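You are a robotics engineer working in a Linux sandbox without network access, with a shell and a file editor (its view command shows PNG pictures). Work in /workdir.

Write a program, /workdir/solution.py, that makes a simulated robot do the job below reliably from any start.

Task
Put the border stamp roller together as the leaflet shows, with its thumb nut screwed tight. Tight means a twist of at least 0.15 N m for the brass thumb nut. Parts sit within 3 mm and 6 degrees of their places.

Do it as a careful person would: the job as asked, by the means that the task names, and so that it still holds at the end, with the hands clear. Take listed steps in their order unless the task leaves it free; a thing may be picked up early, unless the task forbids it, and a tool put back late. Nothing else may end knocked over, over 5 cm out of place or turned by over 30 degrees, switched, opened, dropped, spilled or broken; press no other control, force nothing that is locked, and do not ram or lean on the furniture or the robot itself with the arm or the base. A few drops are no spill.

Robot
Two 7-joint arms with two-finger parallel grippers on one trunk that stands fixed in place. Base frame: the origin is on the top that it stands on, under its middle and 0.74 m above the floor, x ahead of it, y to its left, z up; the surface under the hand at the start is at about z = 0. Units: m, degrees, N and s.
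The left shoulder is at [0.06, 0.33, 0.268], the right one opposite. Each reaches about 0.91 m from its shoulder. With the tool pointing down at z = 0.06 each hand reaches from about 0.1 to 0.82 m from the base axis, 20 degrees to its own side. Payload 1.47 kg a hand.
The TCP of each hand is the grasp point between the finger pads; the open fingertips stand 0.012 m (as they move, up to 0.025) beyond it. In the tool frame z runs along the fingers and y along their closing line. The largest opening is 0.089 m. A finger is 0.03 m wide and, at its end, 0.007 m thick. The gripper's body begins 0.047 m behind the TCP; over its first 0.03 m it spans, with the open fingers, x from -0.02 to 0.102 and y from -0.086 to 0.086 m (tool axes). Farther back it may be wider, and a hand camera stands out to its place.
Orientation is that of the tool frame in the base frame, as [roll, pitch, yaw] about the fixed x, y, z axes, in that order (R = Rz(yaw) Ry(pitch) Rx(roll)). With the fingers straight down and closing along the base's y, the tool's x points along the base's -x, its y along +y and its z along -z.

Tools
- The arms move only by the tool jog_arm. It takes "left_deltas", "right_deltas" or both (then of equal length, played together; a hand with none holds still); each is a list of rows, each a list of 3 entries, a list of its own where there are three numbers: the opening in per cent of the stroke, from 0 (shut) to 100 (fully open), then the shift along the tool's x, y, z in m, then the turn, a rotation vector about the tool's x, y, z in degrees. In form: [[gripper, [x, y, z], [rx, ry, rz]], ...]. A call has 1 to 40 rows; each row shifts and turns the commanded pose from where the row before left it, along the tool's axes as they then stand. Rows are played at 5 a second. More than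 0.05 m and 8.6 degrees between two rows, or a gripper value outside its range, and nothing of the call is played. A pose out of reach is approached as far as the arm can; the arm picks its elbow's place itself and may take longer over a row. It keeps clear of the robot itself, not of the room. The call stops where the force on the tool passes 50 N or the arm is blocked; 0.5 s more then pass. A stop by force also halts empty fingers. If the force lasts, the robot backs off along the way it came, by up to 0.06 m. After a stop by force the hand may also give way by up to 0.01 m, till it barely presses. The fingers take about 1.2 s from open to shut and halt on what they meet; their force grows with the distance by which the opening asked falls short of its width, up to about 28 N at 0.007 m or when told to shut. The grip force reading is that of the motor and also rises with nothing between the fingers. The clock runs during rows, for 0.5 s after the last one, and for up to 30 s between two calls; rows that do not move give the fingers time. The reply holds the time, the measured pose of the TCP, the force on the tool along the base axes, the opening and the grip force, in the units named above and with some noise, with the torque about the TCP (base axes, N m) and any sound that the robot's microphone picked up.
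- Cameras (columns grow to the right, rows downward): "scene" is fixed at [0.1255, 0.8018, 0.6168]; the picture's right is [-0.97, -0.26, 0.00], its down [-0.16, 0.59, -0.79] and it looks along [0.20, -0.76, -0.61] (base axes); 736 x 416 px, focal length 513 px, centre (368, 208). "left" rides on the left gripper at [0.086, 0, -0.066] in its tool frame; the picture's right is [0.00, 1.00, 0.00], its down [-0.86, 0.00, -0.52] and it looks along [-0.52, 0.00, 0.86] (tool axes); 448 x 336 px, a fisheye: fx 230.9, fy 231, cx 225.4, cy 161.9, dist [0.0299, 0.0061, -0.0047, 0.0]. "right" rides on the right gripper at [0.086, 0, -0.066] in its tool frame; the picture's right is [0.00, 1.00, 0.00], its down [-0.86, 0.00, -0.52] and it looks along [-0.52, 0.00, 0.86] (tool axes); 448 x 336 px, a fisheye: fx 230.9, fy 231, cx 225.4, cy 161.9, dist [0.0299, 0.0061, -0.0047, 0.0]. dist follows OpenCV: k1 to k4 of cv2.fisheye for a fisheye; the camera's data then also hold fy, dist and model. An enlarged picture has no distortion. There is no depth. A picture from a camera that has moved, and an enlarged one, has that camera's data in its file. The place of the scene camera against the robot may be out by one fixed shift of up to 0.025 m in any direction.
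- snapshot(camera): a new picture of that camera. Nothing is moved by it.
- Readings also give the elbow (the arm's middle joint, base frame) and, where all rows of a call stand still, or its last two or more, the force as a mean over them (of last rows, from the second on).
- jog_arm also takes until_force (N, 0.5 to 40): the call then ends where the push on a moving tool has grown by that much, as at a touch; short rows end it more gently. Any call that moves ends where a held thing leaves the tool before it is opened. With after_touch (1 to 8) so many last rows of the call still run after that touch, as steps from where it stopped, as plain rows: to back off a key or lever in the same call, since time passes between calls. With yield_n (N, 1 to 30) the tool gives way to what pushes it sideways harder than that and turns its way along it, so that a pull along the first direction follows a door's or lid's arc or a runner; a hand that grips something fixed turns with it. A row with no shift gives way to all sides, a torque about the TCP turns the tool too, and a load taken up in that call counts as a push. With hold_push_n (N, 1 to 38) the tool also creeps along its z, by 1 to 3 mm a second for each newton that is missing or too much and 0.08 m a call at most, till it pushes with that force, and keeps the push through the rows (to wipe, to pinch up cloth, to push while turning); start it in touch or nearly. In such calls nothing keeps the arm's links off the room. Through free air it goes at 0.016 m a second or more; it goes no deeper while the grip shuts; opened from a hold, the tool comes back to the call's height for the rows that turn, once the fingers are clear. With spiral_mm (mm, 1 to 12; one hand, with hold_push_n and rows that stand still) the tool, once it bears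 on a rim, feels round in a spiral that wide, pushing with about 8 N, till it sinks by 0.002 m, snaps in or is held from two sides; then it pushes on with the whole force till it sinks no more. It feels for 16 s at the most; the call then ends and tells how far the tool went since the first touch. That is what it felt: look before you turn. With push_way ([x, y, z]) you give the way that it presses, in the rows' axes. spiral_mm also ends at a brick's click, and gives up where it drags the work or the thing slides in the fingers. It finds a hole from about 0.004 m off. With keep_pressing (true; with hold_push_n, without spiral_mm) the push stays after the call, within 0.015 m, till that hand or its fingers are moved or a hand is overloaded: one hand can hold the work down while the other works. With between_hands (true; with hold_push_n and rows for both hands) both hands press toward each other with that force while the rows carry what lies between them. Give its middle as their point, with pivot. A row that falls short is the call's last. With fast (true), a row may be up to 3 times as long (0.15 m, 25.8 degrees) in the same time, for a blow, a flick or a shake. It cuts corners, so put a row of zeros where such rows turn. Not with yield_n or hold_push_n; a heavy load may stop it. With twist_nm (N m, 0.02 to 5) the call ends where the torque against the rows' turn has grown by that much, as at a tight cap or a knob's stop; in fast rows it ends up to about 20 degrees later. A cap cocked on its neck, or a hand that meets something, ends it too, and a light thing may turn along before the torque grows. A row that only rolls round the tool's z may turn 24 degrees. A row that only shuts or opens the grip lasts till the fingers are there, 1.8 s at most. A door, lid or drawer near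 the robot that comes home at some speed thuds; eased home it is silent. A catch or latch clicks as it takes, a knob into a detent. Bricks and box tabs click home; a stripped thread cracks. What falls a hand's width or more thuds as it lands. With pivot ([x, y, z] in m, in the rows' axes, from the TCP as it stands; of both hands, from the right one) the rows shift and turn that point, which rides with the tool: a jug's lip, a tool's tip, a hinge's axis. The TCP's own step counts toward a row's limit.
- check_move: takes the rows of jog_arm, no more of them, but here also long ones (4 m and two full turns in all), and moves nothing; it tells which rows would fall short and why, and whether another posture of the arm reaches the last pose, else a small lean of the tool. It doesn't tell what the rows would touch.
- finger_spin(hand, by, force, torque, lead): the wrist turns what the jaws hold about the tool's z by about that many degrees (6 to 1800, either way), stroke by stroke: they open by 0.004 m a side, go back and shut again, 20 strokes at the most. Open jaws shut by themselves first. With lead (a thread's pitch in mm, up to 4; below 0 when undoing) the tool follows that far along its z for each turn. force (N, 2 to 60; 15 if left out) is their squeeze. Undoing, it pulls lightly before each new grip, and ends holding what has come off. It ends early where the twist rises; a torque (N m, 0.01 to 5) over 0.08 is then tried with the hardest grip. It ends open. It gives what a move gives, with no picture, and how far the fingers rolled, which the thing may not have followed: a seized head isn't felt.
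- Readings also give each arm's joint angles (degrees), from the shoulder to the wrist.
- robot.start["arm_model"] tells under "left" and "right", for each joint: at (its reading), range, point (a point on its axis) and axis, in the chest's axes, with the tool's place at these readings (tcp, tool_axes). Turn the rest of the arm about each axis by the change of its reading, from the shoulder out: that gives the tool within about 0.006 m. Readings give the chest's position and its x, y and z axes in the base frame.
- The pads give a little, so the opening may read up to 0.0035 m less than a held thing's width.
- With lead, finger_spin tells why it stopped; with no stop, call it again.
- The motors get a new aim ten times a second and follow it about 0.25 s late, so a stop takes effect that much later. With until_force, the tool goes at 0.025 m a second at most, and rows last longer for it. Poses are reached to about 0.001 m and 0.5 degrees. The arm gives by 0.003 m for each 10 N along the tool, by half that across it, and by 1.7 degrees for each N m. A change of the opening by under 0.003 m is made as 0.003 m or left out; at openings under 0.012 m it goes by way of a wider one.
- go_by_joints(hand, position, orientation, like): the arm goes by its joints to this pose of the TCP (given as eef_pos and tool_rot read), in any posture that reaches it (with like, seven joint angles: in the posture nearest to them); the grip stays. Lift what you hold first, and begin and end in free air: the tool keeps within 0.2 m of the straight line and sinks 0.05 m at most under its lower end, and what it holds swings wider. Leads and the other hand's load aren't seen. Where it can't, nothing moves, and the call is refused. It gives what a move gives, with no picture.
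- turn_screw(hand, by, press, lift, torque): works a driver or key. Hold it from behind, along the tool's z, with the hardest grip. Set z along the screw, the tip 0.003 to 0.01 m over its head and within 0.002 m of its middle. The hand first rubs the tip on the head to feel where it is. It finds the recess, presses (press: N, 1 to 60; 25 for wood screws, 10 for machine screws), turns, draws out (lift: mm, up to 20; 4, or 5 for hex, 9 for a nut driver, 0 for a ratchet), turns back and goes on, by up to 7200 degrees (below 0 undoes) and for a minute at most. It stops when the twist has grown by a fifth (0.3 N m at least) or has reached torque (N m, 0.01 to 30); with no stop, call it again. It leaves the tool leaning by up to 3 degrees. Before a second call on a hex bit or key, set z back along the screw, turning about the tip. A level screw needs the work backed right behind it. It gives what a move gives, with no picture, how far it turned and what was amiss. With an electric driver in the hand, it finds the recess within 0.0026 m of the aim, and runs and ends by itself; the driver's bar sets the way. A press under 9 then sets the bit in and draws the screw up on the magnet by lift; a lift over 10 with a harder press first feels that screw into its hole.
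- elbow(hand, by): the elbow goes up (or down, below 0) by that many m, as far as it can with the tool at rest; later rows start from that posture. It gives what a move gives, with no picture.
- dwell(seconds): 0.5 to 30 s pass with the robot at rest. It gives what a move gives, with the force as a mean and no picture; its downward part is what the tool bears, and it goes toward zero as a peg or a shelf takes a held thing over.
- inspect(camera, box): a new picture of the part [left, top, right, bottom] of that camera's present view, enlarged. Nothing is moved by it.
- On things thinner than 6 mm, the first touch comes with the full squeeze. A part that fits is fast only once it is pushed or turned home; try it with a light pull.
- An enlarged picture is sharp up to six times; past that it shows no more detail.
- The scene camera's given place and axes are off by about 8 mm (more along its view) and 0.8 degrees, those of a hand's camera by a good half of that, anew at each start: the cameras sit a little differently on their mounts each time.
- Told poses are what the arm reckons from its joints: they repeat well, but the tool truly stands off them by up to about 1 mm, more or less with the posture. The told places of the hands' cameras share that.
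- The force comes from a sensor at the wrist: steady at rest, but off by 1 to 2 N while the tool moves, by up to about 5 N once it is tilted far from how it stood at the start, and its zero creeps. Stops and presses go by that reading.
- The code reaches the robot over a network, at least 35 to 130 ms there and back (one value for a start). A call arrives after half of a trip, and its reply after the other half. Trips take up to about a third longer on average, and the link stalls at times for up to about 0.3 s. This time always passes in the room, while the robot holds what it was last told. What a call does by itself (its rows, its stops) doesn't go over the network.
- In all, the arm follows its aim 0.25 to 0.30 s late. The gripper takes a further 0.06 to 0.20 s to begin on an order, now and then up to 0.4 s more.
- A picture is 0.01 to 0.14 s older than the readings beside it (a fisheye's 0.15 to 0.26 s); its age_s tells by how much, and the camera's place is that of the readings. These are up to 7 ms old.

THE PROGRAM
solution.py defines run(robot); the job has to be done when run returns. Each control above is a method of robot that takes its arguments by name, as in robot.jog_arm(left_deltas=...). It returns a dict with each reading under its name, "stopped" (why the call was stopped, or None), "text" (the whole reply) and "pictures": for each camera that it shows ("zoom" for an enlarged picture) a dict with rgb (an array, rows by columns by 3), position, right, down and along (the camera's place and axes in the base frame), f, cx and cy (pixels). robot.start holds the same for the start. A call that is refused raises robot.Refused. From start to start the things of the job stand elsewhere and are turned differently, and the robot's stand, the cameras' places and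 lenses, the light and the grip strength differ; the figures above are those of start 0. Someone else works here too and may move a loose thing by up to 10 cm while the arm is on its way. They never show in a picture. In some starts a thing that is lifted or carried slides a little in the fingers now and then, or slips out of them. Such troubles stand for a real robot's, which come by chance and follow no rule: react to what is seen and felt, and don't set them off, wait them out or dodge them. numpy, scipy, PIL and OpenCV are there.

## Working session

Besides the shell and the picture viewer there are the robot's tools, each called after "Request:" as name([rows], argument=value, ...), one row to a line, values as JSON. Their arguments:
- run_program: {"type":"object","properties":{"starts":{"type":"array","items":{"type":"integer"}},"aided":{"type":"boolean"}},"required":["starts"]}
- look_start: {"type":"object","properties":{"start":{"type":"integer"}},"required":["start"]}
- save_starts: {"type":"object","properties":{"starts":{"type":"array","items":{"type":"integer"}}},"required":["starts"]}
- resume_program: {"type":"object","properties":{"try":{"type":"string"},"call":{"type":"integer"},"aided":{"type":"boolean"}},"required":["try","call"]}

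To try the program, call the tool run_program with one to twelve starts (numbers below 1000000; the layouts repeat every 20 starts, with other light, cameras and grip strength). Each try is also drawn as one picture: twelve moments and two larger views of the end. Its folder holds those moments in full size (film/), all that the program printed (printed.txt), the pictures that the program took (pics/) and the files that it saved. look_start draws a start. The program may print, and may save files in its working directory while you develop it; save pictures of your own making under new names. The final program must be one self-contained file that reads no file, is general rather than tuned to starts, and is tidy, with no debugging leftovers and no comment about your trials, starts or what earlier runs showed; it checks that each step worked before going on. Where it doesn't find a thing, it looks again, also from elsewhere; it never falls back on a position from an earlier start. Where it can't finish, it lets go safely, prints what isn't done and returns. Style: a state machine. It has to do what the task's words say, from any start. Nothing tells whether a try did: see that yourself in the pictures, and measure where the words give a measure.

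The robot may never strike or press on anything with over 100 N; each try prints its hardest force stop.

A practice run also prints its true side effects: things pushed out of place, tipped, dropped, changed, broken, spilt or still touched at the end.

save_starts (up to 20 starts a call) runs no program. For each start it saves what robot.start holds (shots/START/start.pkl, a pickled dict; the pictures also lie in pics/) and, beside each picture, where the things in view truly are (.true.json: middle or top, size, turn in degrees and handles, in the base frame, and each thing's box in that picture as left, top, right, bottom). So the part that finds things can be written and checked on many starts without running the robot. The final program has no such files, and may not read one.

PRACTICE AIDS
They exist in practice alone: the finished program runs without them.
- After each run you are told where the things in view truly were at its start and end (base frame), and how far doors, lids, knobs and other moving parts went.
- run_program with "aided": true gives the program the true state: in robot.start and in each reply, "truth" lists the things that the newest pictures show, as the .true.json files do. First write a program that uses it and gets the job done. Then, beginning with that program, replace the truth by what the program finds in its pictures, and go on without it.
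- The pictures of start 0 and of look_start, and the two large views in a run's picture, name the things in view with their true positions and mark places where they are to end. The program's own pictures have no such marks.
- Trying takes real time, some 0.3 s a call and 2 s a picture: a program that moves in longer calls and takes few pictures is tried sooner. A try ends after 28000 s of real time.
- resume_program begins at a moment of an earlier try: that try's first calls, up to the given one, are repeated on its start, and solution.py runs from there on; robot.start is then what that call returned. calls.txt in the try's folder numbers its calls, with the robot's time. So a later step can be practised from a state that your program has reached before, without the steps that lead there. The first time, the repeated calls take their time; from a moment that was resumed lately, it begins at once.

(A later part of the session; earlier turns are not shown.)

```bash
cd /workdir; sed -n 1,420p solution.py
```

```text
"""Puts the border stamp roller together as its leaflet shows and screws the thumb nut tight.

The leaflet's order is: pink wheel, spacer, teal wheel, side plate, thumb nut. The left hand finds
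each part with its camera, by fitting the part's outline to enlarged pictures, and sets it onto the
handle's axle. The right hand holds the handle while the left one spins the nut down.
"""
from collections import Counter, namedtuple
from enum import Enum, auto
from functools import partial
from itertools import filterfalse, islice

import cv2
import numpy as np
from scipy.spatial.transform import Rotation

UP = np.array([0.0, 0.0, 1.0])


class Setback(Exception):
    """A step did not work out; the state machine decides how to go on."""


# ---------------------------------------------------------------- poses (4 x 4 matrices)

def pose(position=(0, 0, 0), turn=(0, 0, 0)):
    """The pose with this position and rotation vector (degrees)."""
    result = np.eye(4)
    result[:3, :3] = Rotation.from_rotvec(np.array(turn, float), degrees=True).as_matrix()
    result[:3, 3] = position
    return result


def flat(position, yaw):
    return pose(position, (0, 0, yaw))


def hand_pose(position, heading, lean=0.0):
    """Fingers down and the camera looking along the heading; a lean raises the camera's side."""
    return flat(position, heading) @ pose(turn=(0, 180, 0)) @ pose(turn=(0, lean, 0))


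def shifted(frame, shift):
    return pose(shift) @ frame


def apply(frame, points):
    return np.asarray(points) @ frame[:3, :3].T + frame[:3, 3]


def inverse(frame):
    return np.linalg.inv(frame)


def turn_of(frame):
    return Rotation.from_matrix(frame[:3, :3]).as_rotvec(degrees=True)


def yaw_of(frame):
    return np.degrees(np.arctan2(frame[1, 0], frame[0, 0]))


def tilt_of(frame):
    return np.degrees(np.arccos(np.clip(frame[2, 2], -1, 1)))


def wrap(angle, period=360.0):
    return (angle + period / 2) % period - period / 2


def norm(vectors):
    return np.linalg.norm(vectors, axis=-1)


# ---------------------------------------------------------------- the arms

STROKE = 0.089
SIDE_WALL_Y, BACK_WALL_X = -0.45, 0.68
LEAFLET_SLOPE, LEAFLET_TOP, LEAFLET_HALF_WIDTH = np.radians(60), 0.27, 0.21
CRUISE_Z = 0.088
FAR_SIDE = flat((0.36, 0.08, 0), 0)  # the arms keep off this side of the table until the leaflet is seen

# Balls that wrap an arm at zero joint angles: link, x, outward y, z from the shoulder, radius.
ARM_BALLS = np.array([
    [0, 0, 0, -.25, .065], [0, 0, 0, -.19, .052], [0, 0, 0, -.13, .05], [1, 0, 0, -.06, .05],
    [2, 0, -.08, 0, .052], [2, 0, 0, 0, .052], [2, 0, -.08, .115, .05], [2, 0, 0, .115, .05],
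    [2, 0, 0, .19, .048], [3, .052, 0, .293, .052], [4, .052, .09, .293, .05],
    [4, -.025, .085, .39, .048], [4, -.025, 0, .39, .048], [5, -.025, 0, .48, .045],
    [5, -.025, .06, .56, .032], [5, -.025, .07, .636, .042], [6, -.025, 0, .636, .045],
    [6, -.101, 0, .61, .042], [6, -.101, 0, .70, .042], [7, -.101, 0, .78, .044],
    [7, -.101, .052, .825, .032], [7, -.101, -.052, .825, .032], [7, -.187, 0, .816, .022],
    [7, -.101, .036, .875, .026], [7, -.101, -.036, .875, .026]])
BALL_LINK, BALL_RADIUS = ARM_BALLS[:, 0].astype(int), ARM_BALLS[:, 4]


def tip_reach(opening):
    """How far the fingertips, which swing on links, stand beyond the TCP."""
    return np.sqrt(0.055 ** 2 - (0.0355 - (STROKE - opening) / 2) ** 2) - 0.03


def ball_gap(first, first_radius, second, second_radius):
    """The least gap between two sets of balls, for each posture."""
    square = ((first ** 2).sum(-1)[:, :, None] + (second ** 2).sum(-1)[:, None]
              - 2 * first @ second.transpose(0, 2, 1))
    return (np.sqrt(np.abs(square)) - first_radius[:, None] - second_radius).min((1, 2))


class Chain:
    """Kinematics of one arm, for many postures (rows of joint angles in radians) at once."""

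    def __init__(self, model, chest):
        self.low, self.high = np.radians(model["range"]).T
        self.points = np.array(model["point"]) + chest
        self.axes = np.array(model["axis"]) / norm(model["axis"])[:, None]
        self.tool = pose(np.array(model["tcp"]) + chest)
        self.tool[:3, :3] = Rotation.from_matrix(np.transpose(model["tool_axes"])).as_matrix()
        links = self.links(-np.radians([model["at"]]))
        points, axes = self.joints(links)
        self.points, self.axes, self.tool = points[0], axes[0], links[0, 7] @ self.tool
        self.ball_centres = self.points[0] + ARM_BALLS[:, 1:4] * [1, np.sign(self.points[0, 1]), 1]

    def links(self, postures):
        frames = np.tile(np.eye(4), (len(postures), 8, 1, 1))
        for k in range(7):
            turn = Rotation.from_rotvec(postures[:, k, None] * self.axes[k]).as_matrix()
            frames[:, k + 1, :3, :3] = turn
            frames[:, k + 1, :3, 3] = self.points[k] - turn @ self.points[k]
            frames[:, k + 1] = frames[:, k] @ frames[:, k + 1]
        return frames

    def joints(self, links):
        turns = links[:, :7, :3, :3]
        return (np.einsum("nkij,kj->nki", turns, self.points) + links[:, :7, :3, 3],
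                np.einsum("nkij,kj->nki", turns, self.axes))

    def tools(self, postures):
        return self.links(postures)[:, 7] @ self.tool

    def balls(self, postures):
        links = self.links(postures)[:, BALL_LINK]
        return np.einsum("nkij,kj->nki", links[..., :3, :3], self.ball_centres) + links[..., :3, 3]

    def solve(self, goals, postures):
        """Postures for the goal poses, found from the given ones, and whether each reaches."""
        for _ in range(30):
            links = self.links(postures)
            tools = links[:, 7] @ self.tool
            points, axes = self.joints(links)
            turn = goals[..., :3, :3] @ tools[:, :3, :3].transpose(0, 2, 1)
            error = np.hstack([goals[..., :3, 3] - tools[:, :3, 3],
                               0.25 * Rotation.from_matrix(turn).as_rotvec()])
            if norm(error).max() < 1e-4:
                break
            rates = np.concatenate([np.cross(axes, tools[:, None, :3, 3] - points), 0.25 * axes], 2)
            damped = rates.transpose(0, 2, 1) @ rates + 1e-4 * np.eye(6)
            step = (rates @ np.linalg.solve(damped, error[..., None]))[..., 0]
            step /= np.maximum(1, np.abs(step).max(1, keepdims=True) / 0.4)
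            postures = np.clip(postures + step, self.low + 0.05, self.high - 0.05)
        return postures, norm(error) < 5e-4


class Arm:
    """One arm: its readings, the choice of its postures and its moves."""

    def __init__(self, cell, side):
        self.cell, self.side = cell, side
        self.chain = Chain(cell.robot.start["arm_model"][side], cell.robot.start["chest position"])
        self.other = None
        self.opening, self.aim = STROKE, self.pose
        self.random = np.random.default_rng(0)
        self.camera = Camera(self)

    def reading(self, name):
        return np.array(self.cell.readings[f"{self.side}_{name}"], float)

    @property
    def pose(self):
        turn = Rotation.from_euler("xyz", self.reading("tool_rot"), degrees=True)
        return pose(self.reading("eef_pos"), turn.as_rotvec(degrees=True))

    @property
    def posture(self):
        return np.radians(self.reading("joint angles"))

    @property
    def width(self):
        return float(self.reading("gripper_width"))

    def clearance(self, postures):
        """The least gap to the walls, the leaflet, the trunk, the other arm and the arm itself."""
        balls, radius = self.chain.balls(postures), BALL_RADIUS
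        x, y, z = balls.transpose(2, 0, 1)
        beyond, aside, _ = apply(inverse(self.cell.leaflet_foot), balls).transpose(2, 0, 1)
        leaflet = np.max([z * np.cos(LEAFLET_SLOPE) - beyond * np.sin(LEAFLET_SLOPE), z - LEAFLET_TOP,
                          np.abs(aside) - LEAFLET_HALF_WIDTH], 0)
        trunk = np.hypot(x, y) - np.where(z < 0.14, 0.1, 0.05)
        table = np.where((BALL_LINK > 1) & (BALL_LINK < 7), z - 0.04, 1.0)
        room = np.min([y - SIDE_WALL_Y, BACK_WALL_X - x, leaflet, trunk, table], 0) - radius
        lower, upper = BALL_LINK <= 2, BALL_LINK >= 5
        other = self.other.chain.balls(self.other.posture[None])
        return np.min([room[:, BALL_LINK > 1].min(1), ball_gap(balls, radius, other, radius) - 0.012,
                       ball_gap(balls[:, lower], radius[lower], balls[:, upper], radius[upper])], 0)

    def discomfort(self, postures):
        """Grows near obstacles, joint limits and the wrist's singularity, and with a low elbow."""
        gap = self.clearance(postures)
        margin = np.minimum(postures - self.chain.low, self.chain.high - postures)
        cost = (np.clip(1 - gap / 0.04, 0, None) ** 2 * 8
                + (np.clip(1 - margin / np.radians([30, 30, 30, 20, 30, 30, 40]), 0, None) ** 2).sum(1) * 6
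                + np.clip(1 - np.abs(postures[:, 5]) / 0.6, 0, None) ** 2 * 24
                + 0.5 * postures[:, 1] ** 2 + 0.3 * postures[:, 2] ** 2 + 1.5 * (postures[:, 5] < 0))
        return np.where(gap > 0.004, cost, np.inf)

    def choose(self, options, costs):
        """Picks one of the options, each a run of nearby poses; returns its index and first posture."""
        options, now = np.array(options), self.posture
        count = max(24, 240 // len(options))
        index = np.repeat(np.arange(len(options)), count)
        reach = options[index, 0, :3, 3] - self.chain.points[0]
        seeds = self.random.normal([0, 0, 0, 2.4, 0, 0.8, 0], [0.3, 0.4, 0.7, 0.3, 0.3, 0.2, 1.5],
                                   (len(index), 7))
        seeds[:, 0] += np.arctan2(reach[:, 1], reach[:, 0]) * self.chain.axes[0, 2] - seeds[:, 2]
        seeds[1::2, 4:6] = self.random.choice([-2.6, 2.6], (len(index) // 2, 1)) * [1, 0] + [0, -0.7]
        seeds[::count] = now
        cost, postures, first = np.broadcast_to(costs, len(options))[index].astype(float), seeds, None
        for step in range(options.shape[1]):
            before = postures
            postures, reached = self.chain.solve(options[index, step], before)
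            first = postures if first is None else first
            steady = step == 0 or np.abs(postures - before).max(1) < 1.0
            cost += np.where(reached & steady, self.discomfort(postures) / options.shape[1], np.inf)
        cost += 0.25 * norm((first - now) * [1, 1, 1, 1, 1, 1, 0.4]) + 2 * (first[:, 5] * now[5] < 0)
        best = np.argmin(cost)
        if not np.isfinite(cost[best]):
            raise Setback(f"the {self.side} arm has no clear posture for the place")
        return index[best], first[best]

    def plain_way(self, goal):
        """The straight way to a posture: that of the hand where there is one, else in joint angles."""
        way = np.linspace(self.posture, goal, 17)
        tools = self.chain.tools(way)
        upright = [hand_pose((0, 0, 0), yaw_of(tool) + 180) for tool in tools]
        leans = np.linspace(*(turn_of(inverse(upright[k]) @ tools[k]) for k in (0, -1)), len(way))
        positions = np.linspace(tools[0, :3, 3], tools[-1, :3, 3], len(way))
        goals = [shifted(hand @ pose(turn=lean), position)
                 for hand, lean, position in zip(upright, leans, positions)]
        straight, reached = self.chain.solve(np.array(goals), way)
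        return straight if reached.all() and np.abs(np.diff(straight, 2, 0)).max() < 0.2 else way

    def route(self, goal):
        """A clear way to a posture: the plain one, bent where need be and kept low."""
        plain = self.plain_way(goal)
        share, length = np.linspace(0, 1, len(plain))[:, None], np.abs(goal - plain[0]).max()
        waves = np.hstack([np.sin(np.pi * share), np.sin(2 * np.pi * share)])
        gap_ends, z_ends = self.clearance(plain[[0, -1]]), self.chain.tools(plain[[0, -1]])[:, 2, 3]
        gap_needed = np.minimum(0.025, (gap_ends - 0.004 + 0.03 * length * np.abs(share - [0, 1])).min(1))
        z_needed = min(CRUISE_Z, *z_ends) - 0.006
        bends, spread = np.zeros((1, 2, 7)), 0.1 + 0.1 * length
        for attempt in range(16):
            ways = np.clip(plain + waves @ bends, self.chain.low, self.chain.high)
            heights = self.chain.tools(ways.reshape(-1, 7))[:, 2, 3].reshape(len(ways), -1)
            gaps = self.clearance(ways.reshape(-1, 7)).reshape(len(ways), -1)
            lack = (np.clip(gap_needed - gaps, 0, None) + np.clip(z_needed - heights, 0, None)).sum(1)
            climb = np.clip(heights.max(1) - z_ends.max(), 0, None)
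            order = np.argsort(lack + 0.1 * climb + 0.002 * np.sqrt((bends ** 2).sum((1, 2))))
            if lack[order[0]] < 0.002 and (climb[order[0]] < 0.02 or attempt > 9):
                return ways[order[0]]
            tries = bends[order[:8]].mean(0) + spread * self.random.normal(size=(100, 2, 7)) * [[1], [0.4]]
            bends, spread = np.concatenate([bends[order[:1]], tries]), spread * 0.8
        raise Setback(f"the {self.side} arm has no clear way")

    def visit(self, options, costs=0.0):
        """Travels to the start of the best option, in hops that stay on the planned way."""
        choice, goal = self.choose(options, costs)
        way = self.route(goal)
        while len(way) > 1:
            hop = max(k for k in range(1, len(way)) if k == 1 or self.is_straight(way[:k + 1]))
            way = way[hop:]
            self.aim = self.chain.tools(way[:1])[0]
            angles = Rotation.from_matrix(self.aim[:3, :3]).as_euler("xyz", degrees=True)
            reply = self.cell.call("go_by_joints", hand=self.side, position=self.aim[:3, 3].tolist(),
                                   orientation=angles.tolist(), like=np.degrees(way[0]).tolist())
            if reply["stopped"]:
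                raise Setback(reply["stopped"])
        return choice

    def is_straight(self, way):
        chord = np.linspace(way[0], way[-1], len(way))
        on_way, on_chord = self.chain.tools(way)[:, :3, 3], self.chain.tools(chord)[:, :3, 3]
        line = np.linspace(on_way[0], on_way[-1], len(way))
        return norm(on_way - on_chord).max() < 0.006 and norm(on_way - line).max() < 0.04

    def is_at(self, goal, distance=0.003, angle=2.0):
        miss = inverse(self.pose) @ goal
        return norm(miss[:3, 3]) < distance and norm(turn_of(miss)) < angle

    def jog(self, steps, **options):
        """Plays steps of shift and turn; returns why they were stopped, if they were."""
        rows = [[100 * self.opening / STROKE, list(map(float, shift)), list(map(float, turn))]
                for shift, turn in steps]
        return self.cell.call("jog_arm", **{f"{self.side}_deltas": rows}, **options)["stopped"]

    def approach(self, goal, step, **options):
        """Moves in a straight line, reckoned from the last aim, on which the rows build."""
        change = inverse(self.aim if self.is_at(self.aim, 0.002, 1.0) else self.pose) @ goal
        shift, turn = change[:3, 3], turn_of(change)
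        count = int(np.clip(np.ceil(max(norm(shift) / step, norm(turn) / 7)), 1, 40))
        stopped = self.jog([(apply(pose(turn=-turn * k / count), shift / count), turn / count)
                            for k in range(count)], **options)
        self.aim = self.pose if stopped else goal
        return stopped

    def move(self, goal, step=0.025, **options):
        """A move that has to arrive."""
        stopped = self.approach(goal, step, **options)
        if stopped or not self.is_at(goal, 0.006, 3.0):
            raise Setback(f"the {self.side} hand did not arrive: {stopped or 'out of reach'}")

    def rise(self, height=CRUISE_Z):
        if self.pose[2, 3] < height - 0.002:
            self.move(shifted(self.pose, UP * (height - self.pose[2, 3])), 0.008)

    def settle(self):
        """Waits out the age of the pictures after a move."""
        if not self.cell.at_rest:
            self.cell.call("dwell", seconds=0.6)

    def set_fingers(self, opening):
        self.opening = float(np.clip(opening, 0, STROKE))
        self.jog([((0, 0, 0), (0, 0, 0))])

    def holds(self, width):
        return self.opening == 0 and abs(self.width - width) < 0.004


class Cell:
    """The robot, its latest readings and the leaflet that its arms have to keep clear of."""

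    def __init__(self, robot):
        self.robot, self.readings, self.at_rest = robot, dict(robot.start), False
        self.leaflet_foot = FAR_SIDE
        self.left, self.right = Arm(self, "left"), Arm(self, "right")
        self.left.other, self.right.other = self.right, self.left

    def call(self, control, **arguments):
        try:
            reply = getattr(self.robot, control)(**arguments)
        except self.robot.Refused as refusal:
            raise Setback(f"{control} was refused: {refusal}") from refusal
        self.readings.update(reply)
        self.at_rest = control in ("dwell", "snapshot", "inspect")
        return reply




# ---------------------------------------------------------------- outlines and their fit to pictures

MM = 0.001

# How the colour changes outward across an edge; ANY takes every change.
ANY, LIGHTER, DARKER = (0, 0, 0), (0.33, 0.33, 0.33), (-0.33, -0.33, -0.33)
OFF_PINK, OFF_TEAL, OFF_GREY = (-1, 1, 0), (1, -1, 0), (1, 0, -1)
OFF_YELLOW, OFF_BRASS = (-1, 0, 1), (1, -2, 1)


def edge(points, along, tone):
    """Rows of point (given in mm), direction and tone; seen from above, the inside is on the left."""
    return np.hstack(np.broadcast_arrays(np.array(points) * MM, along, np.array(tone, float)))


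def line(start, end, tone, count=12):
    along = np.subtract(end, start)
    return edge(np.linspace(start, end, count), along / norm(along), tone)


def ring(radius, z, tone, x=0.0, count=40, middle=0.0, span=360.0):
    angles = np.radians(middle + span * ((np.arange(count) + 0.5) / count - 0.5))
    outward = np.stack([np.cos(angles), np.sin(angles), 0 * angles], 1)
    return edge(radius * outward + [x, 0, z], np.cross(UP, outward), tone)


def oblong(start, end, half_width, z, tone, counts):
    """The sides of a rectangle along x, without its corners."""
    return np.vstack([line((start + 3, -half_width, z), (end - 3, -half_width, z), tone, counts[0]),
                      line((end, 3 - half_width, z), (end, half_width - 3, z), tone, counts[1]),
                      line((end - 3, half_width, z), (start + 3, half_width, z), tone, counts[0]),
                      line((start, half_width - 3, z), (start, 3 - half_width, z), tone, counts[1])])


def faces(edges, eye):
    """Whether the wall under each point of an outline faces the eye."""
    return (np.cross(edges[:, 3:6], UP) * (eye - edges[:, :3])).sum(1) > 0


def silhouette(edges, depth, eye):
    """The outline of a solid that reaches down from these edges by the depth (mm)."""
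    return edges - np.outer(faces(edges, eye), np.eye(9)[2] * depth * MM)


def prism(rim, depth, eye):
    """The edges of a solid under a closed rim, of this depth (mm), as they show from any side."""
    facing, foot, edges = faces(rim, eye), rim - np.eye(9)[2] * depth * MM, []
    for loop, outward in ((rim.copy(), 1), (foot.copy(), -1)):
        side = np.sign(eye[2] - loop[0, 2])
        loop[:, 3:6] *= side
        loop[facing & (side == outward), 6:] = ANY
        edges.append(loop[facing | (side == outward)])
    for k in np.flatnonzero(facing != np.roll(facing, 1)):
        ends = np.array([rim[k, :3], foot[k, :3]]) / MM
        edges.append(line(*(ends if facing[k] else ends[::-1]), rim[k, 6:], 10)[1:-1])
    edges = np.vstack(edges)
    return edges[np.abs(edges[:, 3:6] @ eye) < 0.9 * norm(eye)]


def post(radius, bottom, top, eye, count=10):
    """The two sides of an upright cylinder."""
    side = radius * np.cross(UP, eye) / norm(eye[:2])
    if norm(eye[:2]) < 0.2 * eye[2]:
        return np.empty((0, 9))
    return np.vstack([line(side + UP * bottom, side + UP * top, ANY, count),
```

View /workdir/dev/end039.png

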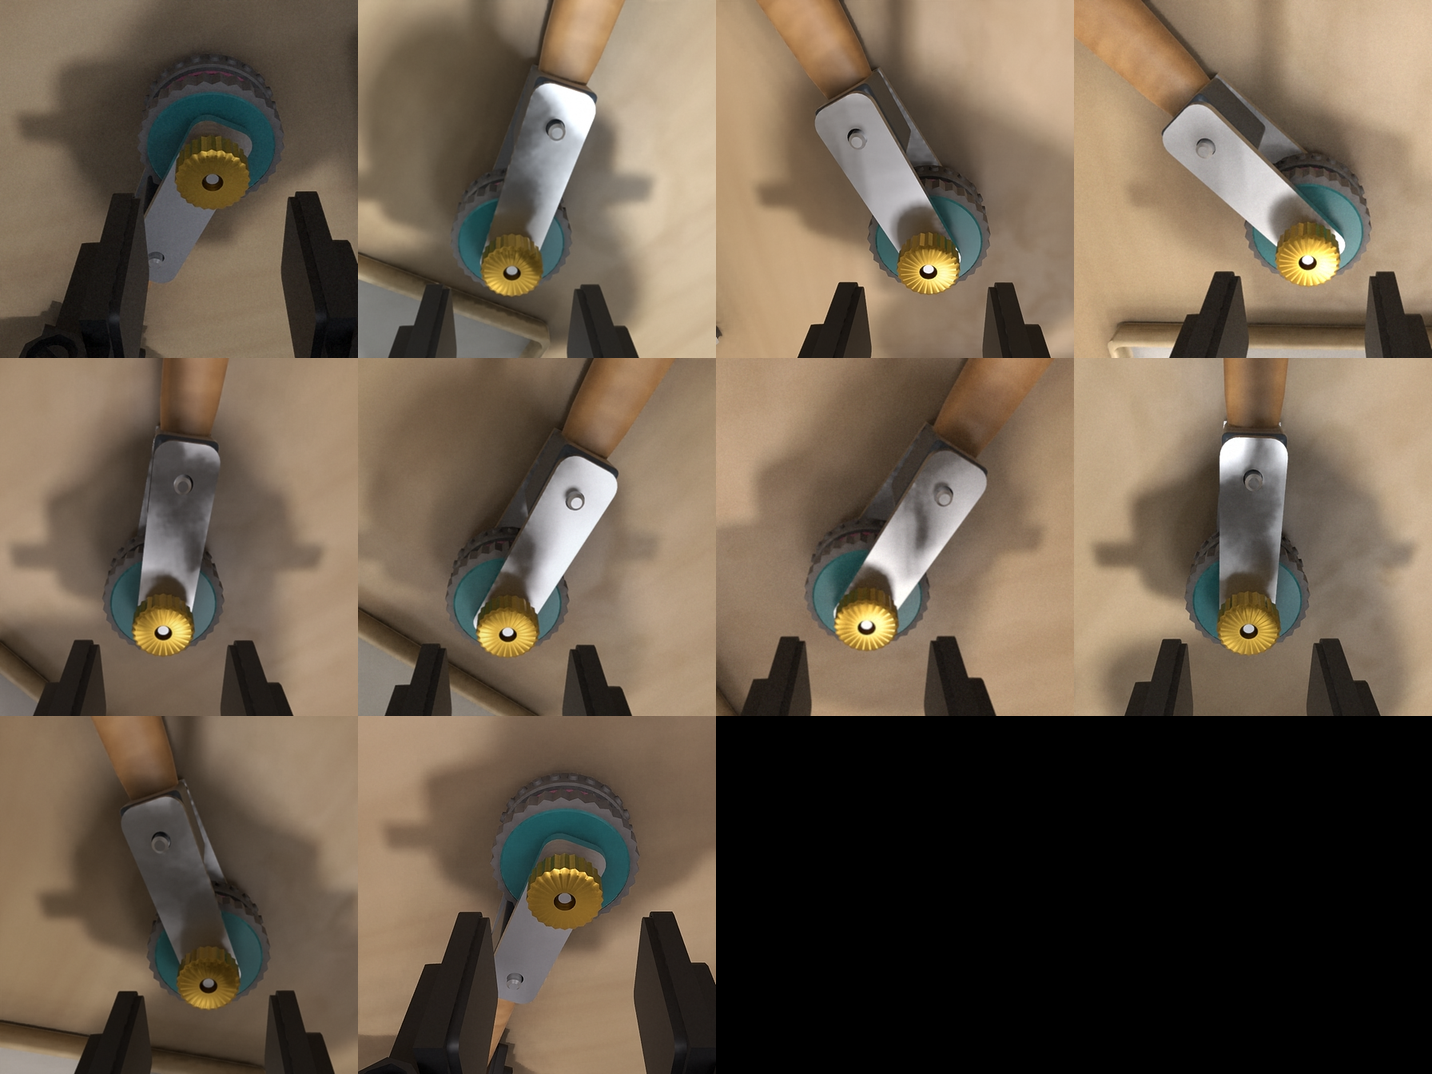

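```bash
cd /workdir; sed -n 420,900p solution.py
```

```text
    return np.vstack([line(side + UP * bottom, side + UP * top, ANY, count),
                      line(-side + UP * top, -side + UP * bottom, ANY, count)])


def moved(edges, frame):
    return np.hstack([apply(frame, edges[:, :3]), edges[:, 3:6] @ frame[:3, :3].T, edges[:, 6:]])


def offset_poses(offsets):
    """Poses from rows of shift (mm) and turn (degrees)."""
    frames = np.tile(np.eye(4), (len(offsets), 1, 1))
    frames[:, :3, :3] = Rotation.from_rotvec(offsets[:, 3:], degrees=True).as_matrix()
    frames[:, :3, 3] = offsets[:, :3] * MM
    return frames


def to_pixels(lens, rays):
    """Where rays (camera axes) fall in a plain or a fisheye picture."""
    aside, depth = rays[..., :2], rays[..., 2:]
    if lens.get("model") == "fisheye":
        radius = np.maximum(norm(aside)[..., None], 1e-9)
        angle = np.arctan2(radius, depth)
        plane = aside / radius * angle * np.polyval([*lens["dist"][::-1], 1], np.minimum(angle, 1.3) ** 2)
    else:
        plane = aside / np.maximum(depth, 1e-3)
    return plane * lens["f"] + [lens["cx"] - 0.5, lens["cy"] - 0.5]


class View:
    """A picture and the pose of the camera that took it."""

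    def __init__(self, picture, camera):
        self.lens, self.camera = picture, camera
        image = picture["rgb"].astype(np.float32)
        self.images = {blur: cv2.GaussianBlur(image, (0, 0), blur) for blur in (1, 3, 8)}

    def coarse(self, frame):
        """This view with pixels of half a millimetre at the frame, which smooths knurls and treads."""
        scale = norm((frame - self.camera)[:3, 3]) / (0.5 * MM * self.lens["f"])
        picture = {key: self.lens[key] * scale for key in ("f", "cx", "cy")}
        picture["rgb"] = cv2.resize(self.lens["rgb"], None, fx=scale, fy=scale, interpolation=cv2.INTER_AREA)
        return View(picture, self.camera)

    def project(self, points):
        return to_pixels(self.lens, apply(inverse(self.camera), points))

    def holds(self, pixels, margin=3):
        return ((pixels > margin) & (pixels < np.array(self.images[1].shape[1::-1]) - 1 - margin)).all(-1)

    def colours(self, pixels, blur=1):
        """The colours at a two-dimensional array of pixels."""
        return cv2.remap(self.images[blur], np.clip(pixels, -9, 9999).astype(np.float32), None,
                         cv2.INTER_LINEAR, borderMode=cv2.BORDER_REPLICATE)

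    def trace(self, edges, frames):
        """The pixels and outward normals of the edges, for each of the poses."""
        turns, places = frames[:, :3, :3].transpose(0, 2, 1), frames[:, None, :3, 3]
        pixels = self.project(edges[:, :3] @ turns + places)
        along = self.project((edges[:, :3] + 0.1 * MM * edges[:, 3:6]) @ turns + places) - pixels
        return pixels, along[..., ::-1] * [-1, 1] / (norm(along)[..., None] + 1e-9)

    def contrast(self, pixels, normals, tones, blur=1):
        """How strongly the colour changes across the pixels in the way that the tones expect."""
        change = self.colours(pixels + blur * normals, blur) - self.colours(pixels - blur * normals, blur)
        return np.where(tones.any(-1), (change * tones).sum(-1), 0.5 * norm(change))

    def edge_offsets(self, pixels, normals, tones, reach):
        """How far along each normal the edge lies, and whether there is one."""
        steps = np.arange(-reach, reach + 0.1, 0.5)
        profile = self.contrast(pixels + steps[:, None, None] * normals, normals, tones)
        peak = (profile * (1 - 0.4 * (steps[:, None] / reach) ** 2)).argmax(0).clip(1, len(steps) - 2)
        before, top, after = (profile[peak + k, np.arange(len(pixels))] for k in (-1, 0, 1))
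        finer = 0.25 * (before - after) / np.minimum(before - 2 * top + after, -1e-6)
        return steps[peak] + finer.clip(-1, 1), (np.abs(finer) < 1) & (top > 4) & self.holds(pixels)


Match = namedtuple("Match", "pose support")


def match(views, outline, guess, spread):
    """The pose near the guess at which the outline fits best, and the share of it that is seen.

    The spread tells how far to search along and about the guess's axes (mm, degrees).
    """
    spread = np.array(spread, float)
    sights = [(view, outline(apply(inverse(guess), view.camera[:3, 3]))) for view in views]
    random = np.random.default_rng(0)
    seeds = random.uniform(-1, 1, (1200, 6)) * spread
    seeds = seeds[np.argsort(-agreement(sights, guess @ offset_poses(seeds), (3, 8)))[:16]]
    for scatter, blurs in ((0.16, (3, 8)), (0.08, (3, 8)), (0.04, (3,))):
        tries = seeds + scatter * spread * np.vstack([np.zeros((1, 16, 6)), random.normal(size=(24, 16, 6))])
        scores = agreement(sights, guess @ offset_poses(tries.reshape(-1, 6)), blurs).reshape(-1, 16)
        seeds = tries[scores.argmax(0), range(16)][np.argsort(-scores.max(0))]
    return max((refine(sights, guess, seed, spread) for seed in (np.zeros(6), *seeds[:4])),
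               key=lambda fit: fit.support)


def agreement(sights, frames, blurs):
    """For each of the poses, how well the outline lies on edges of the blurred pictures."""
    score = 0
    for view, edges in sights:
        pixels, normals = view.trace(edges[::2], frames)
        for blur in blurs:
            contrast = view.contrast(pixels, normals, edges[::2, 6:], blur)
            score = score + (contrast / (np.abs(contrast) + 12)).sum(1)
    return score


def refine(sights, guess, offset, spread):
    nudges = np.vstack([np.zeros(6), 0.01 * np.eye(6)])
    for reach in (8, 6, 4, 3, 3, 3):
        frames, rates, misses, found, shown = guess @ offset_poses(offset + nudges), [], [], [], 0
        for view, edges in sights:
            pixels, normals = view.trace(edges, frames)
            miss, seen = view.edge_offsets(pixels[0], normals[0], edges[:, 6:], reach)
            rates.append(((pixels[1:] - pixels[0]) * normals[0]).sum(-1).T / 0.01)
            misses.append(miss)
            found.append(seen)
            shown += view.holds(pixels[0]).sum()
        rates, misses, found = np.vstack(rates), np.hstack(misses), np.hstack(found)
        step, stiffness = np.zeros(6), (3 / spread) ** 2
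        for _ in range(4):
            weights = found / (1 + ((misses - rates @ step) / (0.25 * reach)) ** 2) ** 2
            step = np.linalg.solve(rates.T @ (weights[:, None] * rates) + np.diag(stiffness),
                                   rates.T @ (weights * misses) - stiffness * offset)
        offset = offset + step
    support = (found / (1 + (misses - rates @ step) ** 4)).sum() / max(shown, len(found) / len(sights))
    return Match(guess @ offset_poses(offset[None])[0], support)


def box_round(frame, reach, height):
    """Points round an upright cylinder on the frame."""
    return apply(frame, np.vstack([ring(reach / MM, z, ANY, count=8)[:, :3] for z in (0, height / MM)]))


def finger_outline(eye):
    """The edges of the open fingers that the hand's camera sees against the background."""
    corners = np.array([[-14.25, 44.4, -24], [-14.36, 44.4, 7], [-10, 44.4, 10.45], [11, 44.4, 10.45],
                        [14, 47.5, 11.55], [14, 51, 11.55], [15, 52.17, 9], [15, 52.2, 1],
                        [8, 58.37, -6], [8, 58.5, -25]]).reshape(-1, 2, 3)
    return np.vstack([line(end, start, LIGHTER, 16) for start, end in corners]
                     + [line(start, end, LIGHTER, 16) for start, end in corners * [1, -1, 1]])


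class Camera:
    """The camera on a hand."""

    def __init__(self, arm):
        self.arm, self.lens = arm, arm.cell.robot.start["pictures"][arm.side]
        told = pose(self.lens["position"])
        told[:3, :3] = Rotation.from_matrix(
            np.transpose([self.lens[axis] for axis in ("right", "down", "along")])).as_matrix()
        self.mount, self.calibrated = inverse(arm.pose) @ told, False

    def wide(self):
        self.arm.settle()
        picture = self.arm.cell.call("snapshot", camera=self.arm.side)["pictures"][self.arm.side]
        return View(picture, self.arm.pose @ self.mount)

    def zoom(self, points):
        """An enlarged picture that holds the points."""
        self.arm.settle()
        camera, size = self.arm.pose @ self.mount, np.array(self.lens["rgb"].shape[1::-1])
        pixels = to_pixels(self.lens, apply(inverse(camera), points))
        low = np.clip(pixels.min(0) - 4, 0, size - 40)
        high = np.clip(pixels.max(0) + 4, low + 40, size)
        reply = self.arm.cell.call("inspect", camera=self.arm.side, box=[int(v) for v in (*low, *high)])
        return View(reply["pictures"]["zoom"], camera)

    def calibrate(self):
        """Finds how the camera truly sits on the hand, from its view of the open fingers."""
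        tool = self.arm.pose
        fit = match([self.wide()], finger_outline, tool, (14, 14, 14, 0.5, 0.5, 0.5))
        margins = np.vstack([np.eye(3), -np.eye(3)])[:, None] * 0.004
        views = [self.zoom(np.vstack(finger + margins))
                 for finger in np.split(apply(fit.pose, finger_outline(None)[:, :3]), 2)]
        fit = match(views, finger_outline, fit.pose, (2, 2, 2, 1, 1, 1))
        if fit.support < 0.7:
            raise Setback(f"the {self.arm.side} camera does not see its fingers clearly")
        self.mount, self.calibrated = inverse(fit.pose) @ tool @ self.mount, True


# ---------------------------------------------------------------- the roller's parts
# A part's frame lies in the middle of its underside. The handle's lies under the axle, with x
# toward the grip. A sketch serves to find a thing, an outline to measure it where it lies flat, and
# a solid where it has tumbled. The eye is the camera's place in the thing's frame.

STUD_TOP, PIN_X, BLOCK_TOP, BLOCK_WIDTH, GRIP_WIDTH = 0.049, 0.052, 0.033, 0.0214, 0.026
HANDLE_MIDDLE, NUT_HOME, THREAD_PITCH_MM = 0.076, 0.037, 1.0


def turned_over(height):
    """The frame of a part of this height (m) that has been turned upside down in its place."""
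    return pose(UP * height, (180, 0, 0))


def on_faces(marks, height, eye):
    """Marks that a part of this height (mm) bears on both faces, as far as the eye sees them."""
    rise = (eye[2] - height * MM / 2) / norm(eye)
    marks = marks if rise > 0 else moved(marks, turned_over(height * MM))
    return marks if abs(rise) > 0.15 else marks[:0]


def wheel_outline(height, tone, eye):
    return np.vstack([ring(22.42, height - 0.65, tone, count=80), ring(5.24, height, ANY, count=24)])


def wheel_solid(height, tone, radius, eye):
    return np.vstack([prism(ring(radius, height - 0.7, ANY, count=48), height - 1.4, eye),
                      on_faces(wheel_outline(height, tone, eye)[::2], height, eye)])


def spacer_outline(eye):
    return np.vstack([silhouette(ring(10.9, 5.4, LIGHTER, count=60), 4.7, eye), ring(5.27, 6, ANY, count=30)])


def spacer_solid(eye):
    return np.vstack([prism(ring(10.9, 5.7, LIGHTER), 5.4, eye),
                      on_faces(ring(5.27, 6, ANY, count=12), 6, eye)])


def nut_outline(eye, collar_up=False):
    rim = ring(11.64, 9.2 if collar_up else 13.2, OFF_YELLOW, count=48)
    flanks = rim.copy()
    flanks[:, 3:6] += 0.45 * np.cross(rim[:, 3:6], UP) * np.tile([[-1], [1]], (24, 1))
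    flanks[:, 2] = silhouette(rim, 8.5, eye)[:, 2]
    return np.vstack([flanks, ring(3.36, 14, ANY, count=28)])


def nut_solid(eye):
    collar = prism(ring(7, 4, ANY, count=20), 3.7, eye)
    toward_head = collar[:, :2] + eye[:2] / eye[2] * (0.004 - collar[:, 2:3])
    return np.vstack([prism(ring(11.64, 13.6, OFF_BRASS), 9.3, eye),
                      collar[(norm(toward_head) > 0.012) | (eye[2] < 0)],
                      on_faces(ring(3.36, 14, ANY, count=12), 14, eye)])


def plate_outline(eye):
    half = np.vstack([line((-32, -11.05, 4), (32, -11.05, 4), ANY, 24),
                      line((39.05, -5, 4), (39.05, 5, 4), ANY, 8), ring(3.14, 4, ANY, x=26, count=24)])
    return np.vstack([half, moved(half, flat((0, 0, 0), 180))])


def plate_solid(eye):
    holes = np.vstack([ring(3.14, 4, ANY, x=x, count=10) for x in (-26, 26)])
    return np.vstack([prism(oblong(-39, 39, 11, 4, ANY, (20, 6)), 4, eye), on_faces(holes, 4, eye)])


Sketch = namedtuple("Sketch", "edges contrast yaws", defaults=[(0,)])
PLATE_SKETCH = Sketch(np.vstack([oblong(-39, 39, 11, 4, OFF_GREY, (8, 3)),
                                 *(ring(3, 4, np.divide(LIGHTER, 4), x=x, count=6) for x in (-26, 26))]),
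                      0.02, range(0, 180, 6))

# seat: where the part comes to rest on the handle (the nut: on the start of the thread)
# tip: the height of the fingertips over its underside
# chance: the most support that its outline finds where the part is not
Part = namedtuple("Part", "name width length height seat tip chance outline solid sketch")
PINK = Part("pink wheel", 0.052, 0.052, 0.012, seat=pose(UP * 0.004), tip=0.002, chance=0.45,
            outline=partial(wheel_outline, 12, OFF_PINK), solid=partial(wheel_solid, 12, OFF_PINK, 24.5),
            sketch=Sketch(ring(22, 12, OFF_PINK, count=16), 0.2))
SPACER = Part("spacer", 0.022, 0.022, 0.006, seat=pose(UP * 0.016), tip=-0.0005, chance=0.39,
              outline=spacer_outline, solid=spacer_solid, sketch=Sketch(ring(11, 6, LIGHTER, count=12), 0.3))
TEAL = Part("teal wheel", 0.052, 0.052, 0.010, seat=pose(UP * 0.022), tip=0.002, chance=0.45,
            outline=partial(wheel_outline, 10, OFF_TEAL), solid=partial(wheel_solid, 10, OFF_TEAL, 25.2),
            sketch=Sketch(ring(22, 10, OFF_TEAL, count=16), 0.2))
PLATE = Part("side plate", 0.022, 0.078, 0.004, seat=pose((PIN_X / 2, 0, BLOCK_TOP)), tip=-0.001, chance=0.53,
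             outline=plate_outline, solid=plate_solid, sketch=PLATE_SKETCH)
NUT = Part("thumb nut", 0.024, 0.024, 0.014, seat=pose(UP * 0.043), tip=0.003, chance=0.42,
           outline=nut_outline, solid=nut_solid, sketch=Sketch(ring(12, 12, OFF_YELLOW, count=12), 0.3))
PARTS = (PINK, SPACER, TEAL, PLATE, NUT)

# The tops of the peg and the two bars on which these parts lie in their tray, in the parts' frames.
RESTS = {SPACER.name: ring(7, 0, ANY, count=12),
         PLATE.name: np.vstack([oblong(x - 4, x + 4, 15, 0, ANY, (2, 8)) for x in (-18, 18)])}

HANDLE_SKETCH = Sketch(np.vstack([oblong(38, 66, 11, 30, OFF_GREY, (3, 3)),
                                  line((80, -13, 14), (165, -13, 14), OFF_YELLOW, 6),
                                  line((165, 13, 14), (80, 13, 14), OFF_YELLOW, 6),
                                  ring(13, 14, OFF_YELLOW, x=165, count=3, span=150)]),
                       0.05, range(0, 360, 4))
TRAY_SKETCH = Sketch(oblong(-84, 84, 94, 10, OFF_GREY, (8, 8)), 0.15, range(0, 180, 3))
LEAFLET_SKETCH = Sketch(np.vstack([line((0, 205, 3), (0, -205, 3), OFF_GREY, 24),
                                   line((10, -210, 18), (28, -210, 48), OFF_GREY, 3),
                                   line((28, 210, 48), (10, 210, 18), OFF_GREY, 3)]),
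                        0.07, np.arange(-36, 36, 1.5))


def tray_outline(eye):
    return silhouette(oblong(-84, 84, 94, 6, OFF_GREY, (24, 24)), -10, eye)


def roller_outline(fitted):
    """The outline of the handle with so many parts on it."""
    def outline(eye):
        edges = [ring(2.87, 40, DARKER, x=51.95, count=20)]
        if fitted == 0:
            edges += [ring(16, 4, OFF_GREY, middle=180, span=180),
                      line((1, -16, 4), (34, -13.5, 4), OFF_GREY), line((34, 13.5, 4), (1, 16, 4), OFF_GREY)]
        else:
            top = PARTS[min(fitted, 4) - 1]
            edges.append(moved(top.outline(apply(inverse(top.seat), eye)), top.seat))
        if fitted < 4:
            block = oblong(38.3, 65.6, 10.7, 32.1, LIGHTER, (12, 12))
            edges.append(block[~faces(block, eye)])
        else:
            edges.append(ring(22.42, 31.35, OFF_TEAL, middle=180, span=280))
        if fitted < 5:
            return np.vstack([*edges, ring(2.0, 49, ANY, count=16), post(2.9, 39, 46, eye)])
        edges = np.vstack(edges)
        return edges[norm(edges[:, :2]) > 0.018]
    return outline


# ---------------------------------------------------------------- the rough search of the table

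TUMBLES = [pose(turn=UP * yaw) @ pose(turn=(0, tilt, 0))
           for tilt, count in zip(range(0, 181, 30), (1, 6, 10, 12, 10, 6, 1))
           for yaw in range(0, 360, 360 // count)]
ROLLS = [pose(turn=UP * yaw) @ pose(turn=(roll, 0, 0))
         for yaw in range(0, 180, 30) for roll in range(-60, 91, 30)]


class Plan:
    """The table as seen from above, made from a wide picture."""

    CELL, BORDER = 0.002, 112

    def __init__(self, view):
        self.view, self.layers = view, {}
        self.ground = np.indices((510, 760)).transpose(1, 2, 0) * self.CELL + [-0.19, -0.67]
        inner = self.ground[self.BORDER:-self.BORDER, self.BORDER:-self.BORDER]
        self.places = np.dstack([inner, 0 * inner[..., 0]])
        self.open = view.holds(view.project(self.places))

    def layer(self, z, tone):
        """The log colours on a level, weighed by a tone, so that shadows and colour casts drop out."""
        key = (z, *tone)
        if key not in self.layers:
            pixels = self.view.project(np.dstack([self.ground, np.full(self.ground.shape[:2], z)]))
            tints = np.log(self.view.colours(pixels) + 10) @ np.float32(tone)
            self.layers[key] = np.where(self.view.holds(pixels, 0), tints, np.nan)
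        return self.layers[key]

    def votes(self, edges, contrast):
        """For each place, how well the edges agree with the picture there (at most 1)."""
        total, (rows, columns) = 0, self.open.shape
        for edge_row in edges:
            layer = self.layer(round(edge_row[2], 3), edge_row[6:])
            across = 3 * MM * np.cross(edge_row[3:6], UP)[:2]
            corners = np.round((edge_row[:2] + [across, -across]) / self.CELL).astype(int) + self.BORDER
            outer, inner = (layer[i:i + rows, j:j + columns] for i, j in corners)
            change = np.where(np.isnan(outer - inner), 0, outer - inner)
            total = total + change / (np.abs(change) + contrast)
        return total / len(edges)

    def candidates(self, sketch, z=0.0, apart=0.025, least=0.33):
        """The poses at which the sketch fits the open part of the table, best first."""
        votes = np.array([self.votes(moved(sketch.edges, flat(UP * z, yaw)), sketch.contrast)
                          for yaw in sketch.yaws])
        score, best_yaw = np.where(self.open, votes.max(0), 0), votes.argmax(0)
        while score.max() > least:
            cell = np.unravel_index(score.argmax(), score.shape)
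            yield flat(self.places[cell] + UP * z, sketch.yaws[best_yaw[cell]])
            score[norm(self.places - self.places[cell]) < apart] = 0

    def details(self, z):
        """The fine detail of the colours on a level, which soft shadows lack."""
        inner = np.s_[self.BORDER:-self.BORDER]
        colours = np.dstack([self.layer(z, tone)[inner, inner] for tone in np.eye(3)])
        return np.nan_to_num(cv2.GaussianBlur(colours, (0, 0), 1) - cv2.GaussianBlur(colours, (0, 0), 4))

    def arrivals(self, earlier, z, size):
        """The places on a level at which a thing of this size has turned up since an earlier plan."""
        now, before = self.details(z), earlier.details(z)
        news = np.clip(norm(now - before) * (norm(now) > norm(before)) - 0.03, 0, 0.2) * self.open
        while news.any():
            score = cv2.GaussianBlur(news, (0, 0), 0.3 * size / self.CELL)
            place = self.places[np.unravel_index(score.argmax(), score.shape)]
            for _ in range(3):
                near = norm(self.places - place) < 0.6 * size + 0.003
                place = np.average(self.places[near], 0, news[near] + 1e-9)
            news[near] = 0
            yield pose(place + UP * z)

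    def close(self, frame, start, end, half_width):
        """Leaves a rectangle out of further searches."""
        self.open &= gap_to_oblong(self.places, frame, start, end, half_width) > 0

    def close_leaflet(self, foot):
        """Leaves out what the leaflet covers in the picture."""
        eye, places = (apply(inverse(foot), points) for points in (self.view.camera[:3, 3], self.places))
        normal = [-np.sin(LEAFLET_SLOPE), 0, np.cos(LEAFLET_SLOPE)]
        share = eye @ normal / np.maximum((eye - places) @ normal, 0.01)
        aside = eye[1] + share * (places[..., 1] - eye[1])
        self.open &= (places[..., 0] < -0.015) | (np.abs(aside) > LEAFLET_HALF_WIDTH + 0.02)


def gap_to_oblong(points, frame, start, end, half_width):
    """How far the points lie outside a rectangle along the frame's x."""
    local = apply(inverse(frame), points)
    return np.maximum(np.abs(local[..., 0] - (start + end) / 2) - (end - start) / 2,
                      np.abs(local[..., 1]) - half_width)


def top_edge(part, place):
    """Points round the upper edge of a part."""
    radius, z = part.width / 2 / MM, part.height / MM
    shape = oblong(-39, 39, radius, z, ANY, (16, 4)) if part is PLATE else ring(radius, z, ANY)
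    return apply(place, shape[:, :3])


def middle_of(part, place):
    return apply(place, UP * part.height / 2)


def right_side_up(part, place):
    """Only the nut has an upper side of its own; the other parts are the same either way up."""
    return place if part is NUT or tilt_of(place) < 90 else place @ turned_over(part.height)


def best_of(fits):
    return max(fits, key=lambda fit: fit.support)


def match_tumbled(views, part, spot):
    """The fit of a part near the spot, however it is turned."""
    turns = ROLLS if part is PLATE else [turn for turn in TUMBLES if part is NUT or tilt_of(turn) < 100]
    spin = 18 if part is PLATE else 0.1
    rough = [match(views, part.solid, spot @ turn @ pose(-UP * part.height / 2), (8, 8, 8, 18, 18, spin))
             for turn in turns]
    return best_of(match(views, part.solid, fit.pose, (2, 2, 2, 8, 8, spin / 4))
                   for fit in sorted(rough, key=lambda fit: -fit.support)[:4])


def first_seen(fits, support):
    return next((fit.pose for fit in fits if fit.support > support), None)


class Bench:
    """What lies where on the table, and the room that this leaves."""

    def __init__(self, cell):
        self.cell, self.camera = cell, cell.left.camera
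        self.trays, self.rests, self.handle, self.loose, self.fitted = [], {}, None, {}, 0
        self.vacant = []  # spots at which a close look did not show the next part
        self.latest, self.earlier = None, None  # the newest overview, and the one before the last lift

    def sight_roller(self, guess, doubt):
        """The fit of the roller within the doubt (mm) of the guess."""
        guess = flat(guess[:3, 3] * [1, 1, 0] + UP * 0.0005, yaw_of(guess))
        view = self.camera.zoom(box_round(guess @ pose((0.022, 0, 0)), 0.048 + doubt * MM, STUD_TOP))
        return match([view], roller_outline(self.fitted), guess, (doubt, doubt, 1, 0.1, 0.1, 5))

    def sight_part(self, part, guess, doubt, tilt=0.3):
        """The fit of a part within the doubt (mm along x, y, z) of the guess, also aslant or upturned."""
        view = self.camera.zoom(box_round(guess, part.length / 2 + (max(doubt[:2]) + 2) * MM, part.height))
        if tilt_of(guess) > 30:
            spin = 6 if part is PLATE else 0.1
            return match([view.coarse(guess)], part.solid, guess, (*doubt, 6, 6, spin))
        turn = 9 if part is PLATE or part is NUT else 0.1
        fit = match([view], part.outline, guess, (*doubt, tilt, tilt, turn))
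        aslant = match([view], part.outline, guess, (*doubt, 25, 25, turn)) if fit.support < 0.9 else fit
        if aslant.support > fit.support + 0.1 and tilt_of(aslant.pose) < 38:
            fit = aslant
        if part is NUT and fit.support < 0.7:
            upturned = match([view], partial(nut_outline, collar_up=True), guess, (*doubt, tilt, tilt, turn))
            return best_of([fit, Match(upturned.pose @ turned_over(NUT.height), upturned.support)])
        return fit

    def sight_on_seat(self, part):
        return self.sight_part(part, shifted(self.handle @ part.seat, 0.006 * UP), (5, 5, 14), 2)

    def sight_plate_across_roller(self):
        view = self.camera.zoom(box_round(self.handle @ PLATE.seat, 0.07, 0.01))
        rough = best_of(match([view], PLATE.outline, self.handle @ pose((x, 0, BLOCK_TOP), UP * yaw),
                              (24, 24, 4, 6, 6, 18)) for x in (0, 40) for yaw in range(0, 180, 30))
        return match([view], PLATE.outline, rough.pose, (3, 3, 3, 12, 12, 3))

    def is_vacant(self, spot):
        return any(norm((spot - other)[:3, 3] * [1, 1, 0.4]) < 0.01 for other in self.vacant)
```

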